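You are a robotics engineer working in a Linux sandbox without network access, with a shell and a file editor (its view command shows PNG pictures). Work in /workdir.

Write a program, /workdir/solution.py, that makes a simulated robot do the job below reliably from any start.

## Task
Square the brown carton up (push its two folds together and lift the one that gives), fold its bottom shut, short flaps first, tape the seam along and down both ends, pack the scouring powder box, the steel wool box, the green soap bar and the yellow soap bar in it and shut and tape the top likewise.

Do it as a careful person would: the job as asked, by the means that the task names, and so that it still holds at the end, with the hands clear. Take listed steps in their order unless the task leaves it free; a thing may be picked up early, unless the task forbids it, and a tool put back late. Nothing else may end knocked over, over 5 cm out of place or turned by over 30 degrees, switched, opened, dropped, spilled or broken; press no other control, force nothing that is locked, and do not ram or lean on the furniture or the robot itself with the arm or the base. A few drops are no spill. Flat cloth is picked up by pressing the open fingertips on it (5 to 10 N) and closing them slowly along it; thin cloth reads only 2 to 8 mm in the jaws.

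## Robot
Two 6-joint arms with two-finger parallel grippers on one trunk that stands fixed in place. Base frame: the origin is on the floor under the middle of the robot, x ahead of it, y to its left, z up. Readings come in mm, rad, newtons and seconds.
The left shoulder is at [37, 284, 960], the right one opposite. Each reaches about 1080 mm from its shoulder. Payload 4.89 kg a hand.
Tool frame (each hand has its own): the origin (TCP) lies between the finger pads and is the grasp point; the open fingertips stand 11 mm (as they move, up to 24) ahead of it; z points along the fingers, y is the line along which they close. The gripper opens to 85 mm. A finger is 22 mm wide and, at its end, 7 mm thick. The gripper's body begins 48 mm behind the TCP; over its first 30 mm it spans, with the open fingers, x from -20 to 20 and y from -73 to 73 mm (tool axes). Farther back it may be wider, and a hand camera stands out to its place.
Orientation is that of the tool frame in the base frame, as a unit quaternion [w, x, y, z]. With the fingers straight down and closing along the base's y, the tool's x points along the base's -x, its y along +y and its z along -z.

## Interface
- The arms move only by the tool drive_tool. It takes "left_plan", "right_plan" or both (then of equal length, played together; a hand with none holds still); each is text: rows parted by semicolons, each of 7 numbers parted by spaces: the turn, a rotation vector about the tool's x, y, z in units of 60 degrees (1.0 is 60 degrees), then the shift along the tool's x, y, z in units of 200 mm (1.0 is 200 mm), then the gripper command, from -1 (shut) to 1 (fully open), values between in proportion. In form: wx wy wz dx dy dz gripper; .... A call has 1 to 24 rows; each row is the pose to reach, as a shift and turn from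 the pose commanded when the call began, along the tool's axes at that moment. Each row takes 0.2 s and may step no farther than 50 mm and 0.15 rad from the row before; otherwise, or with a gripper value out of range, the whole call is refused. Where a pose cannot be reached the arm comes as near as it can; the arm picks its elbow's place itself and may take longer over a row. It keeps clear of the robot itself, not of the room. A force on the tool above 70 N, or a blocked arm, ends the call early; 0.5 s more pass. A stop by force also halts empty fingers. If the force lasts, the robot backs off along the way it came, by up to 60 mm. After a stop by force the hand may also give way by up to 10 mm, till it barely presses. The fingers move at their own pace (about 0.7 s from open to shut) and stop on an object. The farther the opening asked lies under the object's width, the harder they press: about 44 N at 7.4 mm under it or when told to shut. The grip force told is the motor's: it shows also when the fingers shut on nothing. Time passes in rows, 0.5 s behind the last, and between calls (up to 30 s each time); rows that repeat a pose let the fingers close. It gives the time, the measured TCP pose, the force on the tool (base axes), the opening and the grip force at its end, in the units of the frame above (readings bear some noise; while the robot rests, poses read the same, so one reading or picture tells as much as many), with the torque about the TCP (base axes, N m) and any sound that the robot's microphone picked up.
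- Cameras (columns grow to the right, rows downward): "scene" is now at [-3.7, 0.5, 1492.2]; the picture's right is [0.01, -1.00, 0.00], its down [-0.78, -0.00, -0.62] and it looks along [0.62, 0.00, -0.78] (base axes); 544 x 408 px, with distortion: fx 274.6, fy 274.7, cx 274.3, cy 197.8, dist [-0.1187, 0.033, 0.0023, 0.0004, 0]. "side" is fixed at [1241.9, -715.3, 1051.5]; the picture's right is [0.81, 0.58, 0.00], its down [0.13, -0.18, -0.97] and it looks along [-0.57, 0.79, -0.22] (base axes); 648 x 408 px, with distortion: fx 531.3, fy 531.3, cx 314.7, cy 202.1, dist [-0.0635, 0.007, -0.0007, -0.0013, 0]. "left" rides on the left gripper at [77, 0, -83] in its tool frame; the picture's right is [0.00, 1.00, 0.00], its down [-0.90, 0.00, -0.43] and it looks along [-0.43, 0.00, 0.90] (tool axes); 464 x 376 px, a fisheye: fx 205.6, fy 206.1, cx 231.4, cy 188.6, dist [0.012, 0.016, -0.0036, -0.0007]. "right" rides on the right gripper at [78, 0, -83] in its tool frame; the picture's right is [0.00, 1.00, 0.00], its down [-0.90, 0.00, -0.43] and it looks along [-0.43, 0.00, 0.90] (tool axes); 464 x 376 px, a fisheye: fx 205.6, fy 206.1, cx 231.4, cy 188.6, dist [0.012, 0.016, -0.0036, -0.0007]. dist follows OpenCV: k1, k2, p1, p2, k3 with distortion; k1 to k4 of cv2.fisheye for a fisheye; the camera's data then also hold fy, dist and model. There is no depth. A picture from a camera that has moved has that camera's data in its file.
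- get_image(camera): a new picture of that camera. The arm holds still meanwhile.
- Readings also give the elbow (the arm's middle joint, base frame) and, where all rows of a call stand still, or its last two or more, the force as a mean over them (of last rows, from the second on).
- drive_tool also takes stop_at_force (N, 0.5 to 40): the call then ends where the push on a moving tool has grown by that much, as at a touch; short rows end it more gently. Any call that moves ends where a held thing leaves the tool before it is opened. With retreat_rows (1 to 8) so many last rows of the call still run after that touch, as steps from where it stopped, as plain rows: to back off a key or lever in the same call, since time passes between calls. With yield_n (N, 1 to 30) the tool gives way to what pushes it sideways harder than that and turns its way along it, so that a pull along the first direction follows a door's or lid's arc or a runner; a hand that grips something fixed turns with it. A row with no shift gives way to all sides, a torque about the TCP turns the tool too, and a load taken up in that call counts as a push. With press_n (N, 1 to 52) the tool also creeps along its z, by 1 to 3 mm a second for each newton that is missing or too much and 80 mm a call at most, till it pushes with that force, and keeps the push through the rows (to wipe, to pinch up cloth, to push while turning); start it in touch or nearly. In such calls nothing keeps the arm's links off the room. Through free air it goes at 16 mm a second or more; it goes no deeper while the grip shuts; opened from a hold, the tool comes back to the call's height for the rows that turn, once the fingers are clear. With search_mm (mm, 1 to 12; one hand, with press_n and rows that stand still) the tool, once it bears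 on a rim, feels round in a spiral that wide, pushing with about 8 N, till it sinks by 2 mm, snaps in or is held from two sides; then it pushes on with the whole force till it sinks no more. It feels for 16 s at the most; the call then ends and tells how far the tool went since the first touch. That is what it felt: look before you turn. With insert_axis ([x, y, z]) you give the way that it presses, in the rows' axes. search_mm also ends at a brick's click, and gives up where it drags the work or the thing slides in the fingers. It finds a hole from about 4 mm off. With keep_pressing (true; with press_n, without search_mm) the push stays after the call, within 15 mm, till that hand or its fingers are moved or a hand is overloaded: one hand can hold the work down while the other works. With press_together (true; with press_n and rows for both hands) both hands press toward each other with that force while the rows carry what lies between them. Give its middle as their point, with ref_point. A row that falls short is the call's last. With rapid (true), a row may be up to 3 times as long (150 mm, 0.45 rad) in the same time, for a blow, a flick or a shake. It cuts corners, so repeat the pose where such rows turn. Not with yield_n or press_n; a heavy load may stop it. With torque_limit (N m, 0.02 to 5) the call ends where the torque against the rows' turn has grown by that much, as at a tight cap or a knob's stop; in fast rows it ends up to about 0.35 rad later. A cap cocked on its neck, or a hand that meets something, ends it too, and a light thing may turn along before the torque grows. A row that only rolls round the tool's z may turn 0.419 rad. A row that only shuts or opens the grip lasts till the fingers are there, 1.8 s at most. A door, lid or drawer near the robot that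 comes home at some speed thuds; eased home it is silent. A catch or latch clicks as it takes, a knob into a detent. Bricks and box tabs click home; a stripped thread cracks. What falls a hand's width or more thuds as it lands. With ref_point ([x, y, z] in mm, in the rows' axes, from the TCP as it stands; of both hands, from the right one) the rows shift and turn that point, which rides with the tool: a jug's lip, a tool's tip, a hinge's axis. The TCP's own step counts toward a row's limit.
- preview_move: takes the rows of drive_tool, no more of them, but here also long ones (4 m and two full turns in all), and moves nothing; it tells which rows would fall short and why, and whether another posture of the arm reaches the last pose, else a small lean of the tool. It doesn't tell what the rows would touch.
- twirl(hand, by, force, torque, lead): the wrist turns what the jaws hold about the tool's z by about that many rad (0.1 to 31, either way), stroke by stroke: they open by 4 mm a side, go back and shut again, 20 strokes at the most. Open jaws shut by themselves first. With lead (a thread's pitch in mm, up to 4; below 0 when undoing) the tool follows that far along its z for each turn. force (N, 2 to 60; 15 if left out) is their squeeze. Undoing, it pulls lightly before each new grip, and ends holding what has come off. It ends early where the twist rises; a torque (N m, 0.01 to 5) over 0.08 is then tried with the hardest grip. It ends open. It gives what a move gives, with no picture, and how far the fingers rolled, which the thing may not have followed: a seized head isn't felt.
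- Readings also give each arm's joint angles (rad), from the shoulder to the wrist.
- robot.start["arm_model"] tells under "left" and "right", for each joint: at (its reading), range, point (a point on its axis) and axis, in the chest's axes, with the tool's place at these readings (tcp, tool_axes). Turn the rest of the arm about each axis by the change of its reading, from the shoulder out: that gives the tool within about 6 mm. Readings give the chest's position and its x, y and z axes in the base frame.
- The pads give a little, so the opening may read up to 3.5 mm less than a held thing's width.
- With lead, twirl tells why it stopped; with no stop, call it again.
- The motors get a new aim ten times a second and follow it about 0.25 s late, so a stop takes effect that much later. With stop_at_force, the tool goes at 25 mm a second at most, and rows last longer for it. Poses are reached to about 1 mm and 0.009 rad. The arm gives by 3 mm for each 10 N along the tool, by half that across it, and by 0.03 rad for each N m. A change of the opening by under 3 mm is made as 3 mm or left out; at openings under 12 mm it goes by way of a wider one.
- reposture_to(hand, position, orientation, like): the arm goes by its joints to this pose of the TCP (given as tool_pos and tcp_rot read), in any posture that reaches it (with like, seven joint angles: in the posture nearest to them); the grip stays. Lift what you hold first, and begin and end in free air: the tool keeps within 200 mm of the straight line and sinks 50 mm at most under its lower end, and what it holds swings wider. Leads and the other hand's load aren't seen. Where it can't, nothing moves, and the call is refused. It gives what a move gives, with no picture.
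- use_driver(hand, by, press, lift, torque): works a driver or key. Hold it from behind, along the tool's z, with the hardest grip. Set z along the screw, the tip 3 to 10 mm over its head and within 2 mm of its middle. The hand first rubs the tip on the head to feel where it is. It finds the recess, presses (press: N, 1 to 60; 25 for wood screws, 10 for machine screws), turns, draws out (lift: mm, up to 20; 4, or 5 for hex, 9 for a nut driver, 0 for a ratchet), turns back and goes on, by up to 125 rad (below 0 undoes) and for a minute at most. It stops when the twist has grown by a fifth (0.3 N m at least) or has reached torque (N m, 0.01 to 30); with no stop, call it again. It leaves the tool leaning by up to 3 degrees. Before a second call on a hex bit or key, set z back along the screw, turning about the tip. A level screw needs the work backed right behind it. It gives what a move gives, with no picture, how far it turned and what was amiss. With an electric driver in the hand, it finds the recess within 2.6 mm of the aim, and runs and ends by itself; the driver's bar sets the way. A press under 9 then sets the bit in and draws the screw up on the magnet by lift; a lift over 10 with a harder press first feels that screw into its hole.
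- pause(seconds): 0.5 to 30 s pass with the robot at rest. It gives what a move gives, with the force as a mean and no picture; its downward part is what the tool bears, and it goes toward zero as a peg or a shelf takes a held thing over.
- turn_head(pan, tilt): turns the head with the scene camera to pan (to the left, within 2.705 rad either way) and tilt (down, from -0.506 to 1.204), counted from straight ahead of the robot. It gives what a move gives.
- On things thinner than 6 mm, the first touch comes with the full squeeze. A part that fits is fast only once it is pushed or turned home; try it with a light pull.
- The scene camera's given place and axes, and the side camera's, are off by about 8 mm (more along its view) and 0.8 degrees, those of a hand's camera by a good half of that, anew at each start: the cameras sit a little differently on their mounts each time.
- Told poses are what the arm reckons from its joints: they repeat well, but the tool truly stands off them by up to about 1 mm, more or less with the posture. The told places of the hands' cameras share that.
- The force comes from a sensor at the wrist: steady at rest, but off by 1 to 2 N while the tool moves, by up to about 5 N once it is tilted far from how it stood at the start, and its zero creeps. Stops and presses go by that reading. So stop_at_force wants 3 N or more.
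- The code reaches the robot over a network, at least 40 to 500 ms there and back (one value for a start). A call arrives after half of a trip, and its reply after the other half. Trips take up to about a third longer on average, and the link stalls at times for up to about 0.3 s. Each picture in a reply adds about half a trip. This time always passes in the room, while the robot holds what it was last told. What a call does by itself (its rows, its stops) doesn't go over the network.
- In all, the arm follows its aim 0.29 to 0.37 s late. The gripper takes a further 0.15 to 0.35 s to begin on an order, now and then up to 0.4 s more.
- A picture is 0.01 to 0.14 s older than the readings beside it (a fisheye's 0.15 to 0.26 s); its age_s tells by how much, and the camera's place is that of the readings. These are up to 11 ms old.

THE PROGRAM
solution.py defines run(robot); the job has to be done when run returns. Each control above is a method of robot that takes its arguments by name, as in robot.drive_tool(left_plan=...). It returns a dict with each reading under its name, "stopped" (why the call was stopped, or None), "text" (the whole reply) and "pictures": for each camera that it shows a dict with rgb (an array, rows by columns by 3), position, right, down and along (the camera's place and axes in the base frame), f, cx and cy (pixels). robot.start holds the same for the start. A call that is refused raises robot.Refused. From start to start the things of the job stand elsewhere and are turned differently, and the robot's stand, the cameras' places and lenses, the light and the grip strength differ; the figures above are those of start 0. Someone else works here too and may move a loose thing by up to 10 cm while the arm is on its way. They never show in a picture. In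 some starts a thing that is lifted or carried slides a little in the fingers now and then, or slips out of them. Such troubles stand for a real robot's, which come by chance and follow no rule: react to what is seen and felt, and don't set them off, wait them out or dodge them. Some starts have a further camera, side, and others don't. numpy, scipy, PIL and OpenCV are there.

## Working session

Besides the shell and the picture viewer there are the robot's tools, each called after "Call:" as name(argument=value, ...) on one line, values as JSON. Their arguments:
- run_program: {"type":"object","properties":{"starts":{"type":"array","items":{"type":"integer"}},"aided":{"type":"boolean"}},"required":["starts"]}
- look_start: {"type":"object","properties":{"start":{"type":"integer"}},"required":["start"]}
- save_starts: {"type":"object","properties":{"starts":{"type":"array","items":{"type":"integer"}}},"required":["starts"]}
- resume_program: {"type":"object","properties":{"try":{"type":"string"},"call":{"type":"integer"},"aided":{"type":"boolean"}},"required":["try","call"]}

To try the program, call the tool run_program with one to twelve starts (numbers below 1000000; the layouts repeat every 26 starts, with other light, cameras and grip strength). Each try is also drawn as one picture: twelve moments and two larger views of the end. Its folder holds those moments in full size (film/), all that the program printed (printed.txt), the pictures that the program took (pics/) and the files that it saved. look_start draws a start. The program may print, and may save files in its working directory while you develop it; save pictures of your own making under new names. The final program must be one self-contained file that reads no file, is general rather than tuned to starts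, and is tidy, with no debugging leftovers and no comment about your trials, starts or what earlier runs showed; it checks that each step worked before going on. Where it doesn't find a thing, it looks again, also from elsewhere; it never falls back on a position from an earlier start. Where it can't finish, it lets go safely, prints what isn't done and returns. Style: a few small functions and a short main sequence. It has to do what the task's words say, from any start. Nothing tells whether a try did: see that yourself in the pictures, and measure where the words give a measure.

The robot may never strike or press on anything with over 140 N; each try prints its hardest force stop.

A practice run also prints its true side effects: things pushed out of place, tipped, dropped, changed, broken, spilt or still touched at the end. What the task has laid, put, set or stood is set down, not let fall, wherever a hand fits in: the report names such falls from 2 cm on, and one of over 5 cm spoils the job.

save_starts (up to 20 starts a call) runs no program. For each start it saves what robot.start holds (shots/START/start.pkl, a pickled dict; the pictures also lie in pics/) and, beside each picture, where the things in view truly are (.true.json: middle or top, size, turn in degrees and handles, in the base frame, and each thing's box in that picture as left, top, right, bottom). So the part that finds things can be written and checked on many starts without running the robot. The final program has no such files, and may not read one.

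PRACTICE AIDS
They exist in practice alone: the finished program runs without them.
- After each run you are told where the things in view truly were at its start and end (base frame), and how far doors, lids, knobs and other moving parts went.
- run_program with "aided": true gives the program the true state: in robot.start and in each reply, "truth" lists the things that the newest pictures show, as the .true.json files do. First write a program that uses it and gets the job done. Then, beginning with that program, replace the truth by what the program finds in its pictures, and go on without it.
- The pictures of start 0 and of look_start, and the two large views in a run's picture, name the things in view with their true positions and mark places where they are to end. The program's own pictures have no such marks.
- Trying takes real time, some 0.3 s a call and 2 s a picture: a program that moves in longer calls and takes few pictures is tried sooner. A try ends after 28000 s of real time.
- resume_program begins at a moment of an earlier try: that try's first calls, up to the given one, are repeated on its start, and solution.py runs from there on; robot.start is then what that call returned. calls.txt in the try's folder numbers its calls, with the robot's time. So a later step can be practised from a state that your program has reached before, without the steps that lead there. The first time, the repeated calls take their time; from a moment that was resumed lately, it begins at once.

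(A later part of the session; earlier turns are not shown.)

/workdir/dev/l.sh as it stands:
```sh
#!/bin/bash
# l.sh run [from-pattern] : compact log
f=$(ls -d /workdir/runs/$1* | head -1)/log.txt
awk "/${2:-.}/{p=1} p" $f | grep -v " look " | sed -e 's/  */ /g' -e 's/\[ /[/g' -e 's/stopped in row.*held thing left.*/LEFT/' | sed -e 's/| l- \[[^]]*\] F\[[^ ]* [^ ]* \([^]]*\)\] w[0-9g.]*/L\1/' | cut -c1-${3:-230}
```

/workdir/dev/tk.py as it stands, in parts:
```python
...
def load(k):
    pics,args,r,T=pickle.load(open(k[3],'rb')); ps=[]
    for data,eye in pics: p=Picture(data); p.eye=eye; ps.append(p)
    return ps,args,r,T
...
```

Call:
run_program(starts=[58,73,61,62,70,71,72,77,53,63,68,75], aided=true)

```text
start 58: the program crashed; ended at 1247 s after 461 calls; force stops 0; side effects: none; picture: runs/064_start58/film.png
truly, at the start (base frame, mm): brown carton middle [711.0, -17.0, 737.0], turned -1.0 degrees; scouring powder box middle [423.0, 109.0, 758.0], turned -4.0 degrees; brown carton inside top [710.0, -62.0, 813.0], turned -1.0 degrees; steel wool box middle [523.0, 104.0, 757.0], turned 0.0 degrees; green soap bar middle [417.0, -15.0, 754.0], turned -1.0 degrees; yellow soap bar middle [517.0, -20.0, 754.0], turned -6.0 degrees; blue tray middle [470.0, 44.0, 741.0], turned -3.0 degrees; brown carton left top flap middle [678.0, 69.0, 743.0], turned to 0.0 degrees (shut 90.0, open 0.0); brown carton left bottom flap middle [674.0, -101.0, 743.0], turned to 0.0 degrees (shut 90.0, open 0.0); brown carton front top flap middle [713.0, 72.0, 737.0], turned to 0.0 degrees (shut 90.0, open 0.0); checked towel middle [542.0, 427.0, 760.0], its own corners [[455.0, 474.0, 736.0], [550.0, 416.0, 736.0], [641.0, 377.0, 736.0],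 [522.0, 514.0, 736.0]], 23% lying open; brown carton front bottom flap middle [709.0, -106.0, 737.0], turned to 0.0 degrees (shut 90.0, open 0.0); brown carton left wall middle [676.0, -16.0, 743.0], turned to 2.0 degrees (shut 90.0, open 0.0); brown carton back bottom flap middle [859.0, -109.0, 746.0], turned to 0.0 degrees (shut 90.0, open 0.0); brown carton right bottom flap middle [894.0, -106.0, 739.0], turned to -0.0 degrees (shut 90.0, open 0.0); brown carton back top flap middle [863.0, 68.0, 746.0], turned to 0.0 degrees (shut 90.0, open 0.0)
truly, at the end (base frame, mm): brown carton middle [724.0, -121.0, 787.0], turned 154.0 degrees; scouring powder box middle [798.0, -70.0, 761.0], turned -116.0 degrees; brown carton inside top [757.0, -52.0, 743.0], turned 154.0 degrees; steel wool box middle [705.0, -26.0, 760.0], turned -116.0 degrees; green soap bar middle [801.0, -72.0, 795.0], turned 64.0 degrees; yellow soap bar middle [711.0, -28.0, 793.0], turned -116.0 degrees; brown carton left top flap middle [823.0, -84.0, 834.0], turned to 90.0 degrees (shut 90.0, open 0.0); brown carton left wall middle [858.0, -100.0, 787.0], turned to 89.6 degrees (shut 90.0, open 0.0); brown carton back top flap middle [773.0, -17.0, 838.0], turned to 90.3 degrees (shut 90.0, open 0.0); brown carton front top flap middle [741.0, -87.0, 838.0], turned to 90.2 degrees (shut 90.0, open 0.0); brown carton left bottom flap middle [823.0, -84.0, 740.0], turned to 89.7 degrees (shut 90.0, open 0.0); brown carton back wall middle [790.0, 17.0, 787.0], turned to 90.4 degrees (shut 90.0, open 0.0); brown carton back bottom flap middle [773.0, -17.0, 737.0], turned to 90.0 degrees (shut 90.0, open 0.0); brown carton right top flap middle [691.0, -20.0, 834.0], turned to 90.0 degrees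 (shut 90.0, open 0.0); brown carton front bottom flap middle [741.0, -87.0, 737.0], turned to 90.0 degrees (shut 90.0, open 0.0); brown carton right bottom flap middle [691.0, -20.0, 740.0], turned to 89.7 degrees (shut 90.0, open 0.0)
truly, parts that move: brown carton left top flap turns from 90 (shut) to 0 (open) degrees: 0 at the start, 0 to 92.5 on the way, 90 at the end; brown carton left bottom flap turns from 90 (shut) to 0 (open) degrees: 0 at the start, 0 to 97.5 on the way, 89.7 at the end; brown carton front top flap turns from 90 (shut) to 0 (open) degrees: 0 at the start, 0 to 90.3 on the way, 90.2 at the end; brown carton front bottom flap turns from 90 (shut) to 0 (open) degrees: 0 at the start, 0 to 90.3 on the way, 90 at the end; brown carton left wall turns from 90 (shut) to 0 (open) degrees: 2 at the start, 2 to 135 on the way, 89.6 at the end; brown carton back bottom flap turns from 90 (shut) to 0 (open) degrees: 0 at the start, -0.2 to 90.4 on the way, 90 at the end; brown carton right bottom flap turns from 90 (shut) to 0 (open) degrees: -0 at the start, -0.1 to 92.6 on the way, 89.7 at the end; brown carton back top flap turns from 90 (shut) to 0 (open) degrees: 0 at the start, -0.9 to 90.5 on the way, 90.3 at the end
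   RETRY 302 the green soap bar slipped out of the hand
   RETRY 455 the gun slipped out of the hand
Traceback (most recent call last):
  File "solution.py", line 1717, in run
    try: PERFORM(bot, step, *arguments)
         ~~~~~~~^^^^^^^^^^^^^^^^^^^^^^^
  File "solution.py", line 1609, in perform
    return step(bot, *arguments)
  File "solution.py", line 1391, in put_back
    name, frame, grasp, _ = bot.loads[side]
                            ~~~~~~~~~^^^^^^
KeyError: 'right'

start 73: the program ran to its end; ended at 1188 s after 471 calls; force stops 0; side effects: none; picture: runs/064_start73/film.png
truly, at the start (base frame, mm): brown carton middle [708.0, -122.0, 738.0], turned 12.0 degrees; scouring powder box middle [395.0, 44.0, 759.0], turned -12.0 degrees; brown carton inside top [718.0, -166.0, 815.0], turned 12.0 degrees; steel wool box middle [493.0, 24.0, 758.0], turned -8.0 degrees; green soap bar middle [370.0, -78.0, 755.0], turned -9.0 degrees; yellow soap bar middle [468.0, -98.0, 755.0], turned -14.0 degrees; checked towel middle [521.0, 357.0, 761.0], its own corners [[433.0, 403.0, 737.0], [529.0, 346.0, 737.0], [620.0, 309.0, 737.0], [499.0, 444.0, 737.0]], 23% lying open; brown carton left bottom flap middle [692.0, -213.0, 744.0], turned to 0.0 degrees (shut 90.0, open 0.0); carton leaflet middle [875.0, 276.0, 869.0], turned -5.0 degrees; brown carton front bottom flap middle [728.0, -209.0, 738.0], turned to 0.0 degrees (shut 90.0, open 0.0); brown carton left wall middle [674.0, -130.0, 744.0], turned to 2.0 degrees (shut 90.0, open 0.0); brown carton left top flap middle [656.0, -47.0, 744.0], turned to 0.0 degrees (shut 90.0, open 0.0); brown carton front top flap middle [689.0, -35.0, 738.0], turned to 0.0 degrees (shut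 90.0, open 0.0); blue tray middle [432.0, -27.0, 743.0], turned -11.0 degrees; brown carton back top flap middle [835.0, -3.0, 747.0], turned to 0.0 degrees (shut 90.0, open 0.0); brown carton back bottom flap middle [874.0, -177.0, 747.0], turned to 0.0 degrees (shut 90.0, open 0.0)
truly, at the end (base frame, mm): brown carton middle [723.0, -187.0, 788.0], turned 155.0 degrees; scouring powder box middle [793.0, -138.0, 762.0], turned -114.0 degrees; brown carton inside top [755.0, -117.0, 744.0], turned 155.0 degrees; steel wool box middle [705.0, -96.0, 761.0], turned -114.0 degrees; green soap bar middle [797.0, -140.0, 796.0], turned 64.0 degrees; yellow soap bar middle [703.0, -94.0, 794.0], turned 65.0 degrees; red tape gun middle [1069.0, -110.0, 765.0], turned 57.0 degrees; brown carton left wall middle [855.0, -164.0, 788.0], turned to 89.0 degrees (shut 90.0, open 0.0); brown carton left top flap middle [821.0, -148.0, 835.0], turned to 90.1 degrees (shut 90.0, open 0.0); brown carton left bottom flap middle [821.0, -148.0, 742.0], turned to 89.7 degrees (shut 90.0, open 0.0); brown carton back wall middle [785.0, -47.0, 788.0], turned to 91.0 degrees (shut 90.0, open 0.0); brown carton back top flap middle [769.0, -81.0, 839.0], turned to 90.2 degrees (shut 90.0, open 0.0); brown carton back bottom flap middle [769.0, -81.0, 738.0], turned to 90.0 degrees (shut 90.0, open 0.0); brown carton front top flap middle [739.0, -152.0, 839.0], turned to 90.4 degrees (shut 90.0, open 0.0); brown carton front bottom flap middle [739.0, -152.0, 738.0], turned to 90.0 degrees (shut 90.0, open 0.0); checked towel middle [521.0, 357.0, 761.0], its own corners [[433.0, 403.0, 737.0], [529.0, 346.0, 737.0], [620.0, 309.0, 737.0], [499.0, 444.0, 737.0]], 23% lying open
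truly, parts that move: brown carton left bottom flap turns from 90 (shut) to 0 (open) degrees: 0 at the start, 0 to 97.8 on the way, 89.7 at the end; brown carton front bottom flap turns from 90 (shut) to 0 (open) degrees: 0 at the start, 0 to 90.3 on the way, 90 at the end; brown carton left wall turns from 90 (shut) to 0 (open) degrees: 2 at the start, 2 to 135 on the way, 89 at the end; brown carton left top flap turns from 90 (shut) to 0 (open) degrees: 0 at the start, 0 to 92.2 on the way, 90.1 at the end; brown carton front top flap turns from 90 (shut) to 0 (open) degrees: 0 at the start, 0 to 90.4 on the way, 90.4 at the end; brown carton back top flap turns from 90 (shut) to 0 (open) degrees: 0 at the start, -1.2 to 90.4 on the way, 90.2 at the end; brown carton back bottom flap turns from 90 (shut) to 0 (open) degrees: 0 at the start, 0 to 90.4 on the way, 90 at the end; brown carton back wall turns from 90 (shut) to 0 (open) degrees: 178 at the start, 45 to 178 on the way, 91 at the end
   RETRY 447 stopped in row 1 (right hand): the arm was blocked (forearm on something outside); the commanded pose is now the measured one
   RETRY 457 stopped in row 1 (right hand): the arm was blocked (forearm on something outside); the commanded pose is now the measured one
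   RETRY 464 stopped in row 1 (right hand): the arm was blocked (forearm on something outside); the commanded pose is now the measured one
FAILED step 20 slide the tape gun back call 471 stopped in row 1 (right hand): the arm was blocked (forearm on something outside); the commanded pose is now the measured one if not bot.move({side: shift(-within * Z) @ bot.aim[side]}, stop_at_force=4):

start 61: the program ran to its end; ended at 1019 s after 414 calls; force stops 0; side effects: none; picture: runs/064_start61/film.png
truly, at the start (base frame, mm): scouring powder box middle [899.0, 143.0, 757.0], turned -88.0 degrees; brown carton inside top [798.0, -158.0, 812.0], turned -119.0 degrees; steel wool box middle [905.0, 43.0, 756.0], turned -84.0 degrees; green soap bar middle [776.0, 136.0, 753.0], turned -85.0 degrees; yellow soap bar middle [781.0, 36.0, 753.0], turned -90.0 degrees; brown carton right bottom flap middle [672.0, -300.0, 738.0], turned to -0.0 degrees (shut 90.0, open 0.0); brown carton back bottom flap middle [686.0, -267.0, 745.0], turned to 0.0 degrees (shut 90.0, open 0.0); brown carton back wall middle [764.0, -311.0, 745.0], turned to 178.0 degrees (shut 90.0, open 0.0); brown carton back top flap middle [841.0, -354.0, 745.0], turned to 0.0 degrees (shut 90.0, open 0.0); blue tray middle [840.0, 90.0, 740.0], turned -87.0 degrees; red tape gun middle [881.0, -524.0, 763.0], turned 15.0 degrees; brown carton front bottom flap middle [759.0, -136.0, 735.0], turned to 0.0 degrees (shut 90.0, open 0.0); brown carton left bottom flap middle [780.0, -108.0, 742.0], turned to 0.0 degrees (shut 90.0, open 0.0); brown carton left wall middle [854.0, -149.0, 742.0], turned to 2.0 degrees (shut 90.0, open 0.0); brown carton left top flap middle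 [928.0, -190.0, 742.0], turned to 0.0 degrees (shut 90.0, open 0.0)
truly, at the end (base frame, mm): brown carton middle [778.0, -85.0, 786.0], turned -26.0 degrees; scouring powder box middle [787.0, -175.0, 760.0], turned -116.0 degrees; brown carton inside top [744.0, -154.0, 741.0], turned -26.0 degrees; steel wool box middle [694.0, -129.0, 759.0], turned 63.0 degrees; green soap bar middle [785.0, -176.0, 794.0], turned -116.0 degrees; yellow soap bar middle [695.0, -129.0, 792.0], turned 64.0 degrees; brown carton back top flap middle [729.0, -190.0, 837.0], turned to 90.2 degrees (shut 90.0, open 0.0); brown carton back wall middle [712.0, -224.0, 786.0], turned to 91.1 degrees (shut 90.0, open 0.0); brown carton left top flap middle [679.0, -122.0, 833.0], turned to 89.9 degrees (shut 90.0, open 0.0)
truly, parts that move: brown carton right bottom flap turns from 90 (shut) to 0 (open) degrees: -0 at the start, -2 to 97 on the way, 89.7 at the end; brown carton back bottom flap turns from 90 (shut) to 0 (open) degrees: 0 at the start, 0 to 90.3 on the way, 90 at the end; brown carton back wall turns from 90 (shut) to 0 (open) degrees: 178 at the start, 45 to 178 on the way, 91.1 at the end; brown carton back top flap turns from 90 (shut) to 0 (open) degrees: 0 at the start, 0 to 90.3 on the way, 90.2 at the end; brown carton front bottom flap turns from 90 (shut) to 0 (open) degrees: 0 at the start, 0 to 90.4 on the way, 90 at the end; brown carton left bottom flap turns from 90 (shut) to 0 (open) degrees: 0 at the start, 0 to 92.7 on the way, 89.7 at the end; brown carton left wall turns from 90 (shut) to 0 (open) degrees: 2 at the start, 2 to 135 on the way, 88.9 at the end; brown carton left top flap turns from 90 (shut) to 0 (open) degrees: 0 at the start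, 0 to 96.7 on the way, 89.9 at the end
ALL DONE t=1020

start 62: the program ran to its end; ended at 1193 s after 491 calls; force stops 0; side effects: none; picture: runs/064_start62/film.png
truly, at the start (base frame, mm): brown carton middle [706.0, -158.0, 745.0], turned -83.0 degrees; scouring powder box middle [884.0, 152.0, 766.0], turned -92.0 degrees; brown carton inside top [662.0, -164.0, 821.0], turned -83.0 degrees; steel wool box middle [882.0, 52.0, 765.0], turned -88.0 degrees; green soap bar middle [760.0, 154.0, 762.0], turned -89.0 degrees; yellow soap bar middle [758.0, 54.0, 762.0], turned -94.0 degrees; brown carton back bottom flap middle [636.0, -318.0, 754.0], turned to 0.0 degrees (shut 90.0, open 0.0); brown carton right bottom flap middle [644.0, -352.0, 747.0], turned to -0.0 degrees (shut 90.0, open 0.0); brown carton front bottom flap middle [618.0, -169.0, 745.0], turned to 0.0 degrees (shut 90.0, open 0.0); blue tray middle [821.0, 103.0, 749.0], turned -91.0 degrees; brown carton left bottom flap middle [618.0, -134.0, 751.0], turned to 0.0 degrees (shut 90.0, open 0.0); brown carton back wall middle [724.0, -307.0, 754.0], turned to 178.0 degrees (shut 90.0, open 0.0); brown carton right wall middle [729.0, -342.0, 747.0], turned to 2.0 degrees (shut 90.0, open 0.0); brown carton left wall middle [702.0, -123.0, 751.0], turned to 2.0 degrees (shut 90.0, open 0.0); brown carton back top flap middle [813.0, -296.0, 754.0], turned to 0.0 degrees (shut 90.0, open 0.0); brown carton left top flap middle [786.0, -113.0, 751.0], turned to 0.0 degrees (shut 90.0, open 0.0)
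truly, at the end (base frame, mm): brown carton middle [737.0, -69.0, 795.0], turned -24.0 degrees; scouring powder box middle [744.0, -157.0, 769.0], turned -114.0 degrees; brown carton inside top [706.0, -139.0, 751.0], turned -24.0 degrees; steel wool box middle [649.0, -114.0, 768.0], turned 65.0 degrees; green soap bar middle [746.0, -159.0, 803.0], turned -115.0 degrees; yellow soap bar middle [655.0, -116.0, 801.0], turned 66.0 degrees; brown carton back top flap middle [689.0, -174.0, 846.0], turned to 90.2 degrees (shut 90.0, open 0.0); brown carton back wall middle [674.0, -209.0, 795.0], turned to 89.6 degrees (shut 90.0, open 0.0); brown carton left top flap middle [638.0, -109.0, 842.0], turned to 90.0 degrees (shut 90.0, open 0.0)
truly, parts that move: brown carton back bottom flap turns from 90 (shut) to 0 (open) degrees: 0 at the start, 0 to 90.3 on the way, 90 at the end; brown carton right bottom flap turns from 90 (shut) to 0 (open) degrees: -0 at the start, -0 to 96.1 on the way, 89.7 at the end; brown carton front bottom flap turns from 90 (shut) to 0 (open) degrees: 0 at the start, 0 to 90.3 on the way, 90 at the end; brown carton left bottom flap turns from 90 (shut) to 0 (open) degrees: 0 at the start, 0 to 92.4 on the way, 89.7 at the end; brown carton back wall turns from 90 (shut) to 0 (open) degrees: 178 at the start, 45 to 178 on the way, 89.6 at the end; brown carton right wall turns from 90 (shut) to 0 (open) degrees: 2 at the start, 2 to 135 on the way, 90.4 at the end; brown carton left wall turns from 90 (shut) to 0 (open) degrees: 2 at the start, 2 to 135 on the way, 90.4 at the end; brown carton back top flap turns from 90 (shut) to 0 (open) degrees: 0 at the start, -0.1 to 90.3 on the way, 90.2 at the end
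   RETRY 125 the gun slipped out of the hand
   RETRY 359 the gun slipped out of the hand
   RETRY 401 the gun is no longer where it was
ALL DONE t=1193

start 70: the program ran to its end; ended at 1114 s after 438 calls; force stops 0; side effects: none; picture: runs/064_start70/film.png
truly, at the start (base frame, mm): brown carton middle [850.0, -166.0, 735.0], turned -116.0 degrees; scouring powder box middle [931.0, 170.0, 757.0], turned -86.0 degrees; brown carton inside top [810.0, -146.0, 812.0], turned -116.0 degrees; steel wool box middle [940.0, 71.0, 756.0], turned -82.0 degrees; green soap bar middle [808.0, 160.0, 753.0], turned -83.0 degrees; yellow soap bar middle [816.0, 60.0, 753.0], turned -88.0 degrees; brown carton back bottom flap middle [704.0, -261.0, 745.0], turned to 0.0 degrees (shut 90.0, open 0.0); brown carton right bottom flap middle [692.0, -294.0, 738.0], turned to -0.0 degrees (shut 90.0, open 0.0); brown carton front bottom flap middle [770.0, -127.0, 735.0], turned to 0.0 degrees (shut 90.0, open 0.0); brown carton back wall middle [783.0, -300.0, 745.0], turned to 178.0 degrees (shut 90.0, open 0.0); brown carton left bottom flap middle [789.0, -97.0, 742.0], turned to 0.0 degrees (shut 90.0, open 0.0); blue tray middle [874.0, 115.0, 740.0], turned -85.0 degrees
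truly, at the end (base frame, mm): brown carton middle [781.0, -64.0, 786.0], turned -25.0 degrees; scouring powder box middle [791.0, -154.0, 760.0], turned -115.0 degrees; brown carton inside top [748.0, -133.0, 741.0], turned -25.0 degrees; steel wool box middle [696.0, -110.0, 759.0], turned 65.0 degrees; green soap bar middle [792.0, -154.0, 794.0], turned -115.0 degrees; yellow soap bar middle [701.0, -110.0, 792.0], turned 64.0 degrees; brown carton back top flap middle [733.0, -169.0, 837.0], turned to 90.2 degrees (shut 90.0, open 0.0); brown carton back wall middle [717.0, -204.0, 786.0], turned to 90.5 degrees (shut 90.0, open 0.0)
truly, parts that move: brown carton back bottom flap turns from 90 (shut) to 0 (open) degrees: 0 at the start, 0 to 90.3 on the way, 90 at the end; brown carton right bottom flap turns from 90 (shut) to 0 (open) degrees: -0 at the start, -0 to 97.4 on the way, 89.7 at the end; brown carton front bottom flap turns from 90 (shut) to 0 (open) degrees: 0 at the start, 0 to 90.4 on the way, 90 at the end; brown carton back wall turns from 90 (shut) to 0 (open) degrees: 178 at the start, 45 to 178 on the way, 90.5 at the end; brown carton left bottom flap turns from 90 (shut) to 0 (open) degrees: 0 at the start, 0 to 92.9 on the way, 89.7 at the end; brown carton left wall turns from 90 (shut) to 0 (open) degrees: 2 at the start, 2 to 135 on the way, 89.5 at the end; brown carton left top flap turns from 90 (shut) to 0 (open) degrees: 0 at the start, 0 to 97.5 on the way, 90 at the end; brown carton front top flap turns from 90 (shut) to 0 (open) degrees: 0 at the start, -1.7 to 90.4 on the way, 90.3 at the end
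   RETRY 262 the steel wool box slipped out of the hand
ALL DONE t=1114

start 71: the program ran to its end; ended at 448 s after 175 calls; force stops 0; side effects: carton back bottom is still touched; carton front bottom is still touched; picture: runs/064_start71/film.png
truly, at the start (base frame, mm): brown carton middle [803.0, -157.0, 734.0], turned -67.0 degrees; scouring powder box middle [902.0, 192.0, 755.0], turned -91.0 degrees; brown carton inside top [762.0, -174.0, 811.0], turned -67.0 degrees; steel wool box middle [902.0, 92.0, 754.0], turned -87.0 degrees; green soap bar middle [778.0, 191.0, 751.0], turned -88.0 degrees; yellow soap bar middle [778.0, 91.0, 751.0], turned -93.0 degrees; blue tray middle [840.0, 141.0, 739.0], turned -90.0 degrees; brown carton front bottom flap middle [721.0, -191.0, 734.0], turned to 0.0 degrees (shut 90.0, open 0.0); brown carton left bottom flap middle [711.0, -157.0, 740.0], turned to 0.0 degrees (shut 90.0, open 0.0); brown carton back bottom flap middle [779.0, -329.0, 743.0], turned to 0.0 degrees (shut 90.0, open 0.0); brown carton right bottom flap middle [796.0, -360.0, 737.0], turned to -0.0 degrees (shut 90.0, open 0.0); brown carton left wall middle [790.0, -124.0, 740.0], turned to 2.0 degrees (shut 90.0, open 0.0); brown carton back wall middle [861.0, -295.0, 743.0], turned to 178.0 degrees (shut 90.0, open 0.0)
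truly, at the end (base frame, mm): brown carton middle [784.0, -50.0, 861.0], turned 161.0 degrees; scouring powder box middle [902.0, 192.0, 755.0], turned -91.0 degrees; brown carton inside top [758.0, -122.0, 905.0], turned 161.0 degrees; steel wool box middle [902.0, 93.0, 754.0], turned -87.0 degrees; green soap bar middle [778.0, 192.0, 751.0], turned -88.0 degrees; yellow soap bar middle [779.0, 92.0, 751.0], turned -93.0 degrees; brown carton right bottom flap middle [688.0, -99.0, 906.0], turned to 90.0 degrees (shut 90.0, open 0.0); brown carton back bottom flap middle [744.0, -159.0, 911.0], turned to 90.3 degrees (shut 90.0, open 0.0); brown carton front bottom flap middle [770.0, -86.0, 911.0], turned to 90.3 degrees (shut 90.0, open 0.0); brown carton right wall middle [652.0, -87.0, 858.0], turned to 89.3 degrees (shut 90.0, open 0.0); brown carton back wall middle [733.0, -195.0, 861.0], turned to 90.7 degrees (shut 90.0, open 0.0); brown carton left bottom flap middle [827.0, -146.0, 909.0], turned to 90.0 degrees (shut 90.0, open 0.0); brown carton right top flap middle [654.0, -87.0, 773.0], turned to -0.0 degrees (shut 90.0, open 0.0); brown carton left wall middle [864.0, -159.0, 863.0], turned to 89.3 degrees (shut 90.0, open 0.0); brown carton back top flap middle [736.0, -193.0, 772.0], turned to 3.6 degrees (shut 90.0, open 0.0); brown carton front top flap middle [786.0, -50.0, 772.0], turned to -0.7 degrees (shut 90.0, open 0.0)
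truly, parts that move: brown carton front bottom flap turns from 90 (shut) to 0 (open) degrees: 0 at the start, 0 to 90.3 on the way, 90.3 at the end; brown carton left bottom flap turns from 90 (shut) to 0 (open) degrees: 0 at the start, 0 to 92.4 on the way, 90 at the end; brown carton back bottom flap turns from 90 (shut) to 0 (open) degrees: 0 at the start, 0 to 90.3 on the way, 90.3 at the end; brown carton right bottom flap turns from 90 (shut) to 0 (open) degrees: -0 at the start, -2 to 97.7 on the way, 90 at the end; brown carton left wall turns from 90 (shut) to 0 (open) degrees: 2 at the start, 2 to 135 on the way, 89.3 at the end; brown carton back wall turns from 90 (shut) to 0 (open) degrees: 178 at the start, 45 to 178 on the way, 90.7 at the end; brown carton left top flap turns from 90 (shut) to 0 (open) degrees: 0 at the start, 0 to 0 on the way, 0 at the end; brown carton front top flap turns from 90 (shut) to 0 (open) degrees: 0 at the start, -0.9 to 2.4 on the way, -0.7 at the end
   RETRY 145 the gun slipped out of the hand
   RETRY 157 the gun is not to be seen
   RETRY 166 the gun is not to be seen
FAILED step 8 tape the bottom call 175 the gun is not to be seen locate(bot, ['gun'], 300)

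start 72: the program ran to its end; ended at 1049 s after 435 calls; force stops 0; side effects: none; picture: runs/064_start72/film.png
truly, at the start (base frame, mm): brown carton middle [826.0, -190.0, 745.0], turned -65.0 degrees; scouring powder box middle [940.0, 149.0, 767.0], turned -94.0 degrees; brown carton inside top [785.0, -209.0, 822.0], turned -65.0 degrees; steel wool box middle [935.0, 49.0, 766.0], turned -90.0 degrees; green soap bar middle [816.0, 155.0, 763.0], turned -91.0 degrees; yellow soap bar middle [811.0, 55.0, 763.0], turned -96.0 degrees; blue tray middle [876.0, 102.0, 750.0], turned -93.0 degrees; brown carton left bottom flap middle [734.0, -194.0, 752.0], turned to 0.0 degrees (shut 90.0, open 0.0); brown carton front bottom flap middle [745.0, -228.0, 745.0], turned to 0.0 degrees (shut 90.0, open 0.0); brown carton back bottom flap middle [809.0, -363.0, 754.0], turned to 0.0 degrees (shut 90.0, open 0.0)
truly, at the end (base frame, mm): brown carton middle [760.0, -198.0, 796.0], turned 160.0 degrees; scouring powder box middle [829.0, -144.0, 770.0], turned -111.0 degrees; brown carton inside top [786.0, -126.0, 751.0], turned 160.0 degrees; steel wool box middle [731.0, -107.0, 769.0], turned 70.0 degrees; green soap bar middle [830.0, -144.0, 804.0], turned -111.0 degrees; yellow soap bar middle [738.0, -108.0, 802.0], turned 70.0 degrees
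truly, parts that move: brown carton left bottom flap turns from 90 (shut) to 0 (open) degrees: 0 at the start, 0 to 97.6 on the way, 89.7 at the end; brown carton front bottom flap turns from 90 (shut) to 0 (open) degrees: 0 at the start, 0 to 90.3 on the way, 90 at the end; brown carton back bottom flap turns from 90 (shut) to 0 (open) degrees: 0 at the start, -0.2 to 90.4 on the way, 90 at the end; brown carton right bottom flap turns from 90 (shut) to 0 (open) degrees: -0 at the start, -0 to 92.9 on the way, 89.7 at the end; brown carton back wall turns from 90 (shut) to 0 (open) degrees: 178 at the start, 45 to 178 on the way, 90.8 at the end; brown carton back top flap turns from 90 (shut) to 0 (open) degrees: 0 at the start, -1.5 to 90.4 on the way, 90.1 at the end; brown carton left wall turns from 90 (shut) to 0 (open) degrees: 2 at the start, 2 to 135 on the way, 89.2 at the end; brown carton front top flap turns from 90 (shut) to 0 (open) degrees: 0 at the start, -0.1 to 90.3 on the way, 90 at the end
   RETRY 258 the steel wool box slipped out of the hand
ALL DONE t=1049

start 77: the program ran to its end; ended at 1018 s after 420 calls; force stops 0; side effects: none; picture: runs/064_start77/film.png
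truly, at the start (base frame, mm): scouring powder box middle [924.0, 146.0, 762.0], turned -84.0 degrees; brown carton inside top [804.0, -180.0, 818.0], turned -83.0 degrees; steel wool box middle [935.0, 46.0, 761.0], turned -80.0 degrees; green soap bar middle [800.0, 131.0, 758.0], turned -81.0 degrees; yellow soap bar middle [812.0, 32.0, 758.0], turned -86.0 degrees; brown carton front bottom flap middle [760.0, -185.0, 741.0], turned to 0.0 degrees (shut 90.0, open 0.0); brown carton left bottom flap middle [760.0, -150.0, 748.0], turned to 0.0 degrees (shut 90.0, open 0.0); brown carton back bottom flap middle [777.0, -334.0, 750.0], turned to 0.0 degrees (shut 90.0, open 0.0); brown carton right bottom flap middle [785.0, -369.0, 744.0], turned to -0.0 degrees (shut 90.0, open 0.0); brown carton left wall middle [844.0, -140.0, 748.0], turned to 2.0 degrees (shut 90.0, open 0.0); brown carton back wall middle [866.0, -324.0, 750.0], turned to 178.0 degrees (shut 90.0, open 0.0); brown carton right wall middle [870.0, -359.0, 744.0], turned to 2.0 degrees (shut 90.0, open 0.0); blue tray middle [868.0, 89.0, 746.0], turned -83.0 degrees; brown carton left top flap middle [928.0, -130.0, 748.0], turned to 0.0 degrees (shut 90.0, open 0.0); brown carton front top flap middle [936.0, -165.0, 741.0], turned to 0.0 degrees (shut 90.0, open 0.0); brown carton back top flap middle [954.0, -314.0, 750.0], turned to 0.0 degrees (shut 90.0, open 0.0)
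truly, at the end (base frame, mm): brown carton middle [756.0, -214.0, 792.0], turned 161.0 degrees; scouring powder box middle [821.0, -160.0, 765.0], turned -110.0 degrees; brown carton inside top [781.0, -141.0, 747.0], turned 161.0 degrees; steel wool box middle [725.0, -122.0, 765.0], turned 70.0 degrees; green soap bar middle [826.0, -161.0, 799.0], turned -110.0 degrees; yellow soap bar middle [727.0, -123.0, 797.0], turned 69.0 degrees
truly, parts that move: brown carton front bottom flap turns from 90 (shut) to 0 (open) degrees: 0 at the start, 0 to 90.3 on the way, 90 at the end; brown carton left bottom flap turns from 90 (shut) to 0 (open) degrees: 0 at the start, 0 to 97.3 on the way, 89.7 at the end; brown carton back bottom flap turns from 90 (shut) to 0 (open) degrees: 0 at the start, 0 to 90.3 on the way, 90 at the end; brown carton right bottom flap turns from 90 (shut) to 0 (open) degrees: -0 at the start, -0 to 92.6 on the way, 89.7 at the end; brown carton left wall turns from 90 (shut) to 0 (open) degrees: 2 at the start, 2 to 135 on the way, 89.6 at the end; brown carton back wall turns from 90 (shut) to 0 (open) degrees: 178 at the start, 45 to 178 on the way, 90.4 at the end; brown carton right wall turns from 90 (shut) to 0 (open) degrees: 2 at the start, 2 to 135 on the way, 89.6 at the end; brown carton left top flap turns from 90 (shut) to 0 (open) degrees: 0 at the start, 0 to 91.5 on the way, 90 at the end
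ALL DONE t=1018

start 53: the program ran to its end; ended at 1146 s after 474 calls; force stops 0; side effects: none; picture: runs/064_start53/film.png
truly, at the start (base frame, mm): brown carton middle [791.0, -155.0, 739.0], turned -42.0 degrees; scouring powder box middle [678.0, 153.0, 761.0], turned -48.0 degrees; brown carton inside top [761.0, -188.0, 816.0], turned -42.0 degrees; steel wool box middle [746.0, 80.0, 760.0], turned -44.0 degrees; green soap bar middle [587.0, 68.0, 757.0], turned -45.0 degrees; yellow soap bar middle [656.0, -5.0, 757.0], turned -50.0 degrees; brown carton left bottom flap middle [708.0, -194.0, 746.0], turned to 0.0 degrees (shut 90.0, open 0.0); brown carton front bottom flap middle [731.0, -221.0, 739.0], turned to 0.0 degrees (shut 90.0, open 0.0); brown carton back bottom flap middle [843.0, -321.0, 749.0], turned to 0.0 degrees (shut 90.0, open 0.0); brown carton left wall middle [765.0, -131.0, 746.0], turned to 2.0 degrees (shut 90.0, open 0.0); brown carton right bottom flap middle [872.0, -342.0, 742.0], turned to -0.0 degrees (shut 90.0, open 0.0); brown carton back wall middle [902.0, -255.0, 749.0], turned to 178.0 degrees (shut 90.0, open 0.0); brown carton right wall middle [929.0, -279.0, 742.0], turned to 2.0 degrees (shut 90.0, open 0.0); brown carton left top flap middle [822.0, -68.0, 746.0], turned to 0.0 degrees (shut 90.0, open 0.0); blue tray middle [667.0, 74.0, 744.0], turned -47.0 degrees; brown carton front top flap middle [850.0, -89.0, 739.0], turned to 0.0 degrees (shut 90.0, open 0.0)
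truly, at the end (base frame, mm): brown carton middle [732.0, -231.0, 790.0], turned 155.0 degrees; scouring powder box middle [806.0, -179.0, 764.0], turned -116.0 degrees; brown carton inside top [765.0, -161.0, 745.0], turned 155.0 degrees; steel wool box middle [715.0, -137.0, 763.0], turned 65.0 degrees; green soap bar middle [813.0, -185.0, 798.0], turned -117.0 degrees; yellow soap bar middle [716.0, -138.0, 796.0], turned -115.0 degrees; brown carton front top flap middle [749.0, -196.0, 841.0], turned to 90.2 degrees (shut 90.0, open 0.0); brown carton right top flap middle [698.0, -129.0, 837.0], turned to 89.9 degrees (shut 90.0, open 0.0)
truly, parts that move: brown carton left bottom flap turns from 90 (shut) to 0 (open) degrees: 0 at the start, 0 to 97.9 on the way, 89.7 at the end; brown carton front bottom flap turns from 90 (shut) to 0 (open) degrees: 0 at the start, 0 to 90.3 on the way, 90 at the end; brown carton back bottom flap turns from 90 (shut) to 0 (open) degrees: 0 at the start, 0 to 90.4 on the way, 90 at the end; brown carton left wall turns from 90 (shut) to 0 (open) degrees: 2 at the start, 2 to 135 on the way, 89.2 at the end; brown carton right bottom flap turns from 90 (shut) to 0 (open) degrees: -0 at the start, -0.1 to 92.7 on the way, 89.7 at the end; brown carton back wall turns from 90 (shut) to 0 (open) degrees: 178 at the start, 45 to 178 on the way, 90.8 at the end; brown carton right wall turns from 90 (shut) to 0 (open) degrees: 2 at the start, 2 to 135 on the way, 89.2 at the end; brown carton left top flap turns from 90 (shut) to 0 (open) degrees: 0 at the start, 0 to 92.7 on the way, 89.9 at the end
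ALL DONE t=1146

start 63: the program ran to its end; ended at 1115 s after 441 calls; force stops 0; side effects: none; picture: runs/064_start63/film.png
truly, at the start (base frame, mm): brown carton middle [717.0, 66.0, 739.0], turned 2.0 degrees; scouring powder box middle [410.0, 181.0, 760.0], turned -5.0 degrees; brown carton inside top [718.0, 21.0, 816.0], turned 2.0 degrees; steel wool box middle [510.0, 174.0, 759.0], turned -1.0 degrees; green soap bar middle [401.0, 58.0, 756.0], turned -2.0 degrees; yellow soap bar middle [501.0, 51.0, 756.0], turned -7.0 degrees; carton leaflet middle [866.0, 407.0, 870.0], turned 2.0 degrees; checked towel middle [505.0, 469.0, 763.0], its own corners [[415.0, 510.0, 738.0], [514.0, 459.0, 738.0], [606.0, 426.0, 738.0], [479.0, 554.0, 738.0]], 23% lying open; brown carton left top flap middle [680.0, 150.0, 746.0], turned to 0.0 degrees (shut 90.0, open 0.0); brown carton front top flap middle [715.0, 154.0, 739.0], turned to 0.0 degrees (shut 90.0, open 0.0); brown carton left bottom flap middle [684.0, -20.0, 746.0], turned to 0.0 degrees (shut 90.0, open 0.0); brown carton left wall middle [682.0, 65.0, 746.0], turned to 2.0 degrees (shut 90.0, open 0.0); brown carton back top flap middle [865.0, 159.0, 748.0], turned to 0.0 degrees (shut 90.0, open 0.0); blue tray middle [456.0, 116.0, 744.0], turned -4.0 degrees; brown carton front bottom flap middle [720.0, -23.0, 739.0], turned to 0.0 degrees (shut 90.0, open 0.0); brown carton back wall middle [867.0, 70.0, 748.0], turned to 178.0 degrees (shut 90.0, open 0.0)
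truly, at the end (base frame, mm): brown carton middle [744.0, 85.0, 790.0], turned -26.0 degrees; scouring powder box middle [753.0, -9.0, 763.0], turned -117.0 degrees; brown carton inside top [710.0, 16.0, 745.0], turned -26.0 degrees; steel wool box middle [661.0, 40.0, 762.0], turned 64.0 degrees; green soap bar middle [752.0, -9.0, 797.0], turned 63.0 degrees; yellow soap bar middle [662.0, 39.0, 795.0], turned -116.0 degrees; checked towel middle [505.0, 469.0, 763.0], its own corners [[415.0, 510.0, 738.0], [514.0, 459.0, 738.0], [606.0, 426.0, 738.0], [479.0, 554.0, 738.0]], 23% lying open; blue tray middle [456.0, 116.0, 744.0], turned -4.0 degrees; brown carton left top flap middle [645.0, 49.0, 837.0], turned to 90.0 degrees (shut 90.0, open 0.0); brown carton left wall middle [610.0, 65.0, 790.0], turned to 89.1 degrees (shut 90.0, open 0.0)
truly, parts that move: brown carton left top flap turns from 90 (shut) to 0 (open) degrees: 0 at the start, 0 to 98.3 on the way, 90 at the end; brown carton front top flap turns from 90 (shut) to 0 (open) degrees: 0 at the start, 0 to 90.4 on the way, 90.3 at the end; brown carton left bottom flap turns from 90 (shut) to 0 (open) degrees: 0 at the start, 0 to 98.8 on the way, 89.7 at the end; brown carton left wall turns from 90 (shut) to 0 (open) degrees: 2 at the start, 2 to 135 on the way, 89.1 at the end; brown carton back top flap turns from 90 (shut) to 0 (open) degrees: 0 at the start, -1.4 to 90.3 on the way, 90.2 at the end; brown carton front bottom flap turns from 90 (shut) to 0 (open) degrees: 0 at the start, 0 to 90.3 on the way, 90 at the end; brown carton back wall turns from 90 (shut) to 0 (open) degrees: 178 at the start, 45 to 178 on the way, 90.9 at the end; brown carton back bottom flap turns from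 90 (shut) to 0 (open) degrees: 0 at the start, 0 to 90.4 on the way, 90 at the end
ALL DONE t=1115

start 68: the program ran to its end; ended at 1034 s after 390 calls; force stops 0; side effects: carton back top is still touched; carton front top is still touched; picture: runs/064_start68/film.png
truly, at the start (base frame, mm): brown carton middle [688.0, -138.0, 744.0], turned -36.0 degrees; scouring powder box middle [535.0, 158.0, 766.0], turned -34.0 degrees; brown carton inside top [662.0, -174.0, 821.0], turned -36.0 degrees; steel wool box middle [619.0, 104.0, 765.0], turned -30.0 degrees; green soap bar middle [468.0, 53.0, 762.0], turned -31.0 degrees; yellow soap bar middle [552.0, -1.0, 762.0], turned -36.0 degrees; brown carton left bottom flap middle [610.0, -186.0, 751.0], turned to 0.0 degrees (shut 90.0, open 0.0); brown carton front bottom flap middle [636.0, -209.0, 744.0], turned to 0.0 degrees (shut 90.0, open 0.0); blue tray middle [543.0, 79.0, 749.0], turned -33.0 degrees; checked towel middle [816.0, 331.0, 768.0], its own corners [[770.0, 419.0, 743.0], [817.0, 317.0, 743.0], [870.0, 235.0, 743.0], [848.0, 414.0, 743.0]], 23% lying open; brown carton back bottom flap middle [757.0, -298.0, 753.0], turned to 0.0 degrees (shut 90.0, open 0.0); brown carton left wall middle [660.0, -117.0, 751.0], turned to 2.0 degrees (shut 90.0, open 0.0); brown carton left top flap middle [710.0, -48.0, 751.0], turned to 0.0 degrees (shut 90.0, open 0.0); brown carton back wall middle [809.0, -226.0, 753.0], turned to 178.0 degrees (shut 90.0, open 0.0); brown carton front top flap middle [741.0, -66.0, 744.0], turned to 0.0 degrees (shut 90.0, open 0.0)
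truly, at the end (base frame, mm): brown carton middle [715.0, -199.0, 795.0], turned 153.0 degrees; scouring powder box middle [788.0, -151.0, 769.0], turned -117.0 degrees; brown carton inside top [750.0, -131.0, 750.0], turned 153.0 degrees; steel wool box middle [699.0, -103.0, 768.0], turned 64.0 degrees; green soap bar middle [800.0, -154.0, 803.0], turned -116.0 degrees; yellow soap bar middle [705.0, -108.0, 801.0], turned 64.0 degrees; brown carton right top flap middle [683.0, -97.0, 842.0], turned to 90.0 degrees (shut 90.0, open 0.0); brown carton back top flap middle [765.0, -95.0, 845.0], turned to 90.3 degrees (shut 90.0, open 0.0); brown carton right wall middle [649.0, -80.0, 795.0], turned to 89.2 degrees (shut 90.0, open 0.0); brown carton front top flap middle [732.0, -165.0, 845.0], turned to 90.3 degrees (shut 90.0, open 0.0); brown carton back wall middle [782.0, -61.0, 795.0], turned to 90.8 degrees (shut 90.0, open 0.0); brown carton back bottom flap middle [765.0, -95.0, 744.0], turned to 90.0 degrees (shut 90.0, open 0.0); brown carton front bottom flap middle [732.0, -165.0, 744.0], turned to 90.0 degrees (shut 90.0, open 0.0); brown carton left top flap middle [815.0, -163.0, 842.0], turned to 90.0 degrees (shut 90.0, open 0.0); brown carton left bottom flap middle [815.0, -163.0, 748.0], turned to 89.7 degrees (shut 90.0, open 0.0); brown carton left wall middle [849.0, -180.0, 795.0], turned to 89.2 degrees (shut 90.0, open 0.0)
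truly, parts that move: brown carton left bottom flap turns from 90 (shut) to 0 (open) degrees: 0 at the start, 0 to 97.4 on the way, 89.7 at the end; brown carton front bottom flap turns from 90 (shut) to 0 (open) degrees: 0 at the start, 0 to 90.3 on the way, 90 at the end; brown carton back bottom flap turns from 90 (shut) to 0 (open) degrees: 0 at the start, -0.4 to 90.4 on the way, 90 at the end; brown carton left wall turns from 90 (shut) to 0 (open) degrees: 2 at the start, 2 to 135 on the way, 89.2 at the end; brown carton left top flap turns from 90 (shut) to 0 (open) degrees: 0 at the start, 0 to 92.2 on the way, 90 at the end; brown carton back wall turns from 90 (shut) to 0 (open) degrees: 178 at the start, 45 to 178 on the way, 90.8 at the end; brown carton front top flap turns from 90 (shut) to 0 (open) degrees: 0 at the start, 0 to 90.3 on the way, 90.3 at the end; brown carton back top flap turns from 90 (shut) to 0 (open) degrees: 0 at the start, -1 to 90.4 on the way, 90.3 at the end
   RETRY 360 the gun slipped out of the hand
   RETRY 372 the gun is not to be seen
   RETRY 381 the gun is not to be seen
FAILED step 18 tape the top call 390 the gun is not to be seen locate(bot, ['gun'], 300)

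start 75: the program ran to its end; ended at 1326 s after 463 calls; force stops 0; side effects: none; picture: runs/064_start75/film.png
truly, at the start (base frame, mm): brown carton middle [669.0, -27.0, 745.0], turned 14.0 degrees; scouring powder box middle [341.0, 90.0, 766.0], turned 6.0 degrees; brown carton inside top [679.0, -70.0, 821.0], turned 14.0 degrees; steel wool box middle [440.0, 103.0, 765.0], turned 10.0 degrees; green soap bar middle [356.0, -33.0, 762.0], turned 9.0 degrees; yellow soap bar middle [455.0, -20.0, 762.0], turned 4.0 degrees; carton leaflet middle [811.0, 392.0, 876.0], turned -3.0 degrees; brown carton left bottom flap middle [655.0, -118.0, 751.0], turned to 0.0 degrees (shut 90.0, open 0.0); brown carton front bottom flap middle [690.0, -113.0, 745.0], turned to 0.0 degrees (shut 90.0, open 0.0); brown carton left wall middle [635.0, -35.0, 751.0], turned to 2.0 degrees (shut 90.0, open 0.0); brown carton back top flap middle [793.0, 95.0, 754.0], turned to 0.0 degrees (shut 90.0, open 0.0); brown carton front top flap middle [647.0, 59.0, 745.0], turned to 0.0 degrees (shut 90.0, open 0.0); brown carton left top flap middle [614.0, 47.0, 751.0], turned to 0.0 degrees (shut 90.0, open 0.0); brown carton right top flap middle [828.0, 100.0, 747.0], turned to -0.0 degrees (shut 90.0, open 0.0); checked towel middle [430.0, 417.0, 768.0], its own corners [[337.0, 451.0, 744.0], [440.0, 408.0, 744.0], [535.0, 382.0, 744.0], [398.0, 500.0, 744.0]], 23% lying open; brown carton back bottom flap middle [836.0, -77.0, 754.0], turned to 0.0 degrees (shut 90.0, open 0.0)
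truly, at the end (base frame, mm): brown carton middle [695.0, -104.0, 795.0], turned 164.0 degrees; scouring powder box middle [754.0, -40.0, 769.0], turned -106.0 degrees; brown carton inside top [717.0, -31.0, 751.0], turned 164.0 degrees; steel wool box middle [665.0, -15.0, 768.0], turned -106.0 degrees; green soap bar middle [761.0, -43.0, 803.0], turned 74.0 degrees; yellow soap bar middle [667.0, -14.0, 801.0], turned -107.0 degrees; checked towel middle [430.0, 417.0, 768.0], its own corners [[337.0, 451.0, 744.0], [440.0, 408.0, 744.0], [535.0, 382.0, 744.0], [398.0, 500.0, 744.0]], 23% lying open
truly, parts that move: brown carton left bottom flap turns from 90 (shut) to 0 (open) degrees: 0 at the start, 0 to 97.9 on the way, 89.7 at the end; brown carton front bottom flap turns from 90 (shut) to 0 (open) degrees: 0 at the start, 0 to 90.3 on the way, 90 at the end; brown carton left wall turns from 90 (shut) to 0 (open) degrees: 2 at the start, 2 to 135 on the way, 90 at the end; brown carton back top flap turns from 90 (shut) to 0 (open) degrees: 0 at the start, -1.1 to 90.5 on the way, 90.3 at the end; brown carton front top flap turns from 90 (shut) to 0 (open) degrees: 0 at the start, 0 to 90.3 on the way, 90.2 at the end; brown carton left top flap turns from 90 (shut) to 0 (open) degrees: 0 at the start, 0 to 93.5 on the way, 89.9 at the end; brown carton right top flap turns from 90 (shut) to 0 (open) degrees: -0 at the start, -0 to 99.6 on the way, 89.9 at the end; brown carton back bottom flap turns from 90 (shut) to 0 (open) degrees: 0 at the start, -0.1 to 90.5 on the way, 90 at the end
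ALL DONE t=1326
```

```bash
cd /workdir; for r in 58 62 71 68; do echo "== $r"; dev/l.sh 064_start$r . 150 | grep -B7 "gun slipped" | cut -c1-130; done; for r in 58 70 72; do echo "== $r"; dev/l.sh 064_start$r . 150 | grep -B3 "\(bar\|box\) slipped" | cut -c1-130; done
```

```text
== 58
#450 t=1218 L16.1 | r3 [530 55 973] F[0.6 0.8 -4.5] w22.0g38 
#451 t=1219 | l2 [802 40 899] F[1.7 -1.3 0.8] w60.0 
#452 t=1222 | l12 [730 -32 1047] F[0. -0.3 -0.6] w84.8 
 check_tape ripripripsnap
STEP 19 put the tape gun down again call 453 t=1222
#454 t=1229 | l12 [440 330 1090] F[-0.7 -1.4 0. ] w84.8 
#455 t=1237 | r24 [983 -87 906] F[-0.1 0.1 -0.1] w0.0g28 LEFT
 RETRY 455 the gun slipped out of the hand
== 62
#119 t=355 L12.8 | r1 [777 -533 816] F[0.5 1.8 1. ] w50.0 
#120 t=358 L13.2 | r2 [776 -533 771] F[0.4 2.2 1.3] w50.0 
#121 t=360 L12.8 | r3 [776 -533 772] F[-1.2 1.7 3.1] w22.0g35 
#122 t=362 L12.9 | r6 [776 -533 821] F[0. 2. -3.8] w22.0g34 
#123 t=364 | l2 [649 -124 939] F[3.1 -0.4 17.3] w76.0g6 
#124 t=369 L9.1 | r24 [819 -521 858] F[-0.3 2.1 0.3] w0.0g27 LEFT
#125 t=370 | l1 [650 -124 938] F[4.1 0.4 22.9] w76.7g9 
 RETRY 125 the gun slipped out of the hand
--
#353 t=932 L10.9 | r1 [845 -564 818] F[0.5 1.4 0.8] w50.4 
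#354 t=935 L10.9 | r2 [845 -564 773] F[0. 1.5 0. ] w50.4 
#355 t=937 L11.1 | r3 [845 -564 774] F[0.3 0.5 -0.1] w22.0g34 
#356 t=939 L11.  | r6 [844 -564 823] F[0.3 1.6 -4.1] w22.0g35 
#357 t=941 | l2 [639 -112 864] F[-3.9 5.4 15. ] w76.7g6 
#358 t=948 L9.2 | r24 [912 -461 945] F[0.9 0.8 0. ] w0.0g26 LEFT
#359 t=949 | l1 [639 -112 863] F[-6.1 6. 22.5] w77.8g11 
 RETRY 359 the gun slipped out of the hand
== 71
#139 t=391 L11.8 | r2 [866 -505 760] F[1. -0.4 0.7] w50.4 
#140 t=393 L11.6 | r3 [867 -505 761] F[0.1 -0.4 2.4] w21.9g32 
#141 t=395 L11.7 | r6 [867 -506 810] F[0.6 -0.2 -3.7] w21.9g32 
#142 t=396 | l2 [700 -102 928] F[5.3 -0.3 16.4] w77.1g6 
#143 t=405 L16.5 | r24 [986 -391 996] F[1.2 -0.4 -3.6] w21.9g32 
#144 t=407 L8.8 | r12 [980 -321 1039] F[1.5 0.5 1. ] w0.0g24 LEFT
#145 t=408 | l1 [699 -101 927] F[6.3 -0.3 21.9] w78.3g8 
 RETRY 145 the gun slipped out of the hand
== 68
#354 t=961 L9.9 | r1 [1030 -372 815] F[0.3 0.3 -1. ] w50.3 
#355 t=964 L9.7 | r2 [1029 -372 770] F[0.2 -0.4 -0.9] w50.3 
#356 t=966 L9.7 | r3 [1029 -372 770] F[2.1 -0.8 1.3] w21.8g20 
#357 t=967 L10.2 | r6 [1029 -373 819] F[0.5 -0.2 -5.7] w21.8g21 
#358 t=969 | l2 [686 -100 862] F[-5.4 3.6 12.4] w79.2g7 | r- [1029 -373 819] F[0.1 -0.2 -5.1] w21.8g21 
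#359 t=976 L7.6 | r24 [989 -293 981] F[0.5 -1.1 -2.4] w0.0g17 LEFT
#360 t=978 | l1 [686 -101 861] F[-5.7 3.9 17.2] w80.7g11 
 RETRY 360 the gun slipped out of the hand
== 58
#300 t=848 | r2 [416 -12 772] F[1. -0.4 -0.1] w72.0 
#301 t=850 | r3 [416 -12 772] F[1. -0.8 -0.2] w52.0g18 
#302 t=852 | r6 [416 -12 822] F[0.6 -0.2 -1. ] w50.0 LEFT
 RETRY 302 the green soap bar slipped out of the hand
== 70
#260 t=694 | l3 [920 68 768] F[-0.4 0.3 1.1] w54.3g6 
#261 t=696 | l6 [920 68 819] F[0. 0.5 -1. ] w54.3g4 
#262 t=701 | l24 [908 38 882] F[0.3 0.6 -0.2] w50.8 LEFT
 RETRY 262 the steel wool box slipped out of the hand
== 72
#256 t=648 | r2 [922 48 780] F[-1.6 -1.5 -0.5] w75.2 
#257 t=650 | r3 [922 48 780] F[-1.8 -1.2 -0.5] w54.4g5 
#258 t=651 | r6 [922 48 830] F[-1.9 -1. -0.6] w52.5 LEFT
 RETRY 258 the steel wool box slipped out of the hand
```

```bash
cd /workdir && ls runs/064_start71/look_1[45]* runs/064_start68/look_3[67]* | tr '\n' ' '; python3 - <<'E'
import pickle,glob
for r,ns in (('064_start71',range(146,160)),('064_start68',range(361,373))):
    for n in ns:
        for f in glob.glob(f'/workdir/runs/{r}/look_{n}_*.pkl'):
            print(r,n,[t for t in pickle.load(open(f,'rb'))['truth'] if 'gun' in t['name']])
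E
```

```text
runs/064_start68/look_364_left.pkl runs/064_start68/look_366_right.pkl runs/064_start68/look_368_right.pkl runs/064_start68/look_370_right.pkl runs/064_start68/look_372_right.pkl runs/064_start68/look_373_left.pkl runs/064_start68/look_375_right.pkl runs/064_start68/look_377_right.pkl runs/064_start68/look_379_right.pkl runs/064_start71/look_149_left.pkl runs/064_start71/look_151_right.pkl runs/064_start71/look_153_right.pkl runs/064_start71/look_155_right.pkl runs/064_start71/look_157_right.pkl runs/064_start71/look_158_left.pkl 064_start71 149 []
064_start71 151 []
064_start71 153 [{'name': 'red tape gun', 'centre': [977.0, -358.0, 782.0], 'size': [307.0, 125.0, 58.0], 'yaw': 107.0, 'tilt': 90, 'foot_top_z': [668.0, 895.0], 'handles': [[1004.0, -447.0, 764.0]]}]
064_start71 155 []
064_start71 157 []
064_start71 158 []
064_start68 364 []
064_start68 366 []
064_start68 368 []
064_start68 370 []
064_start68 372 []
```

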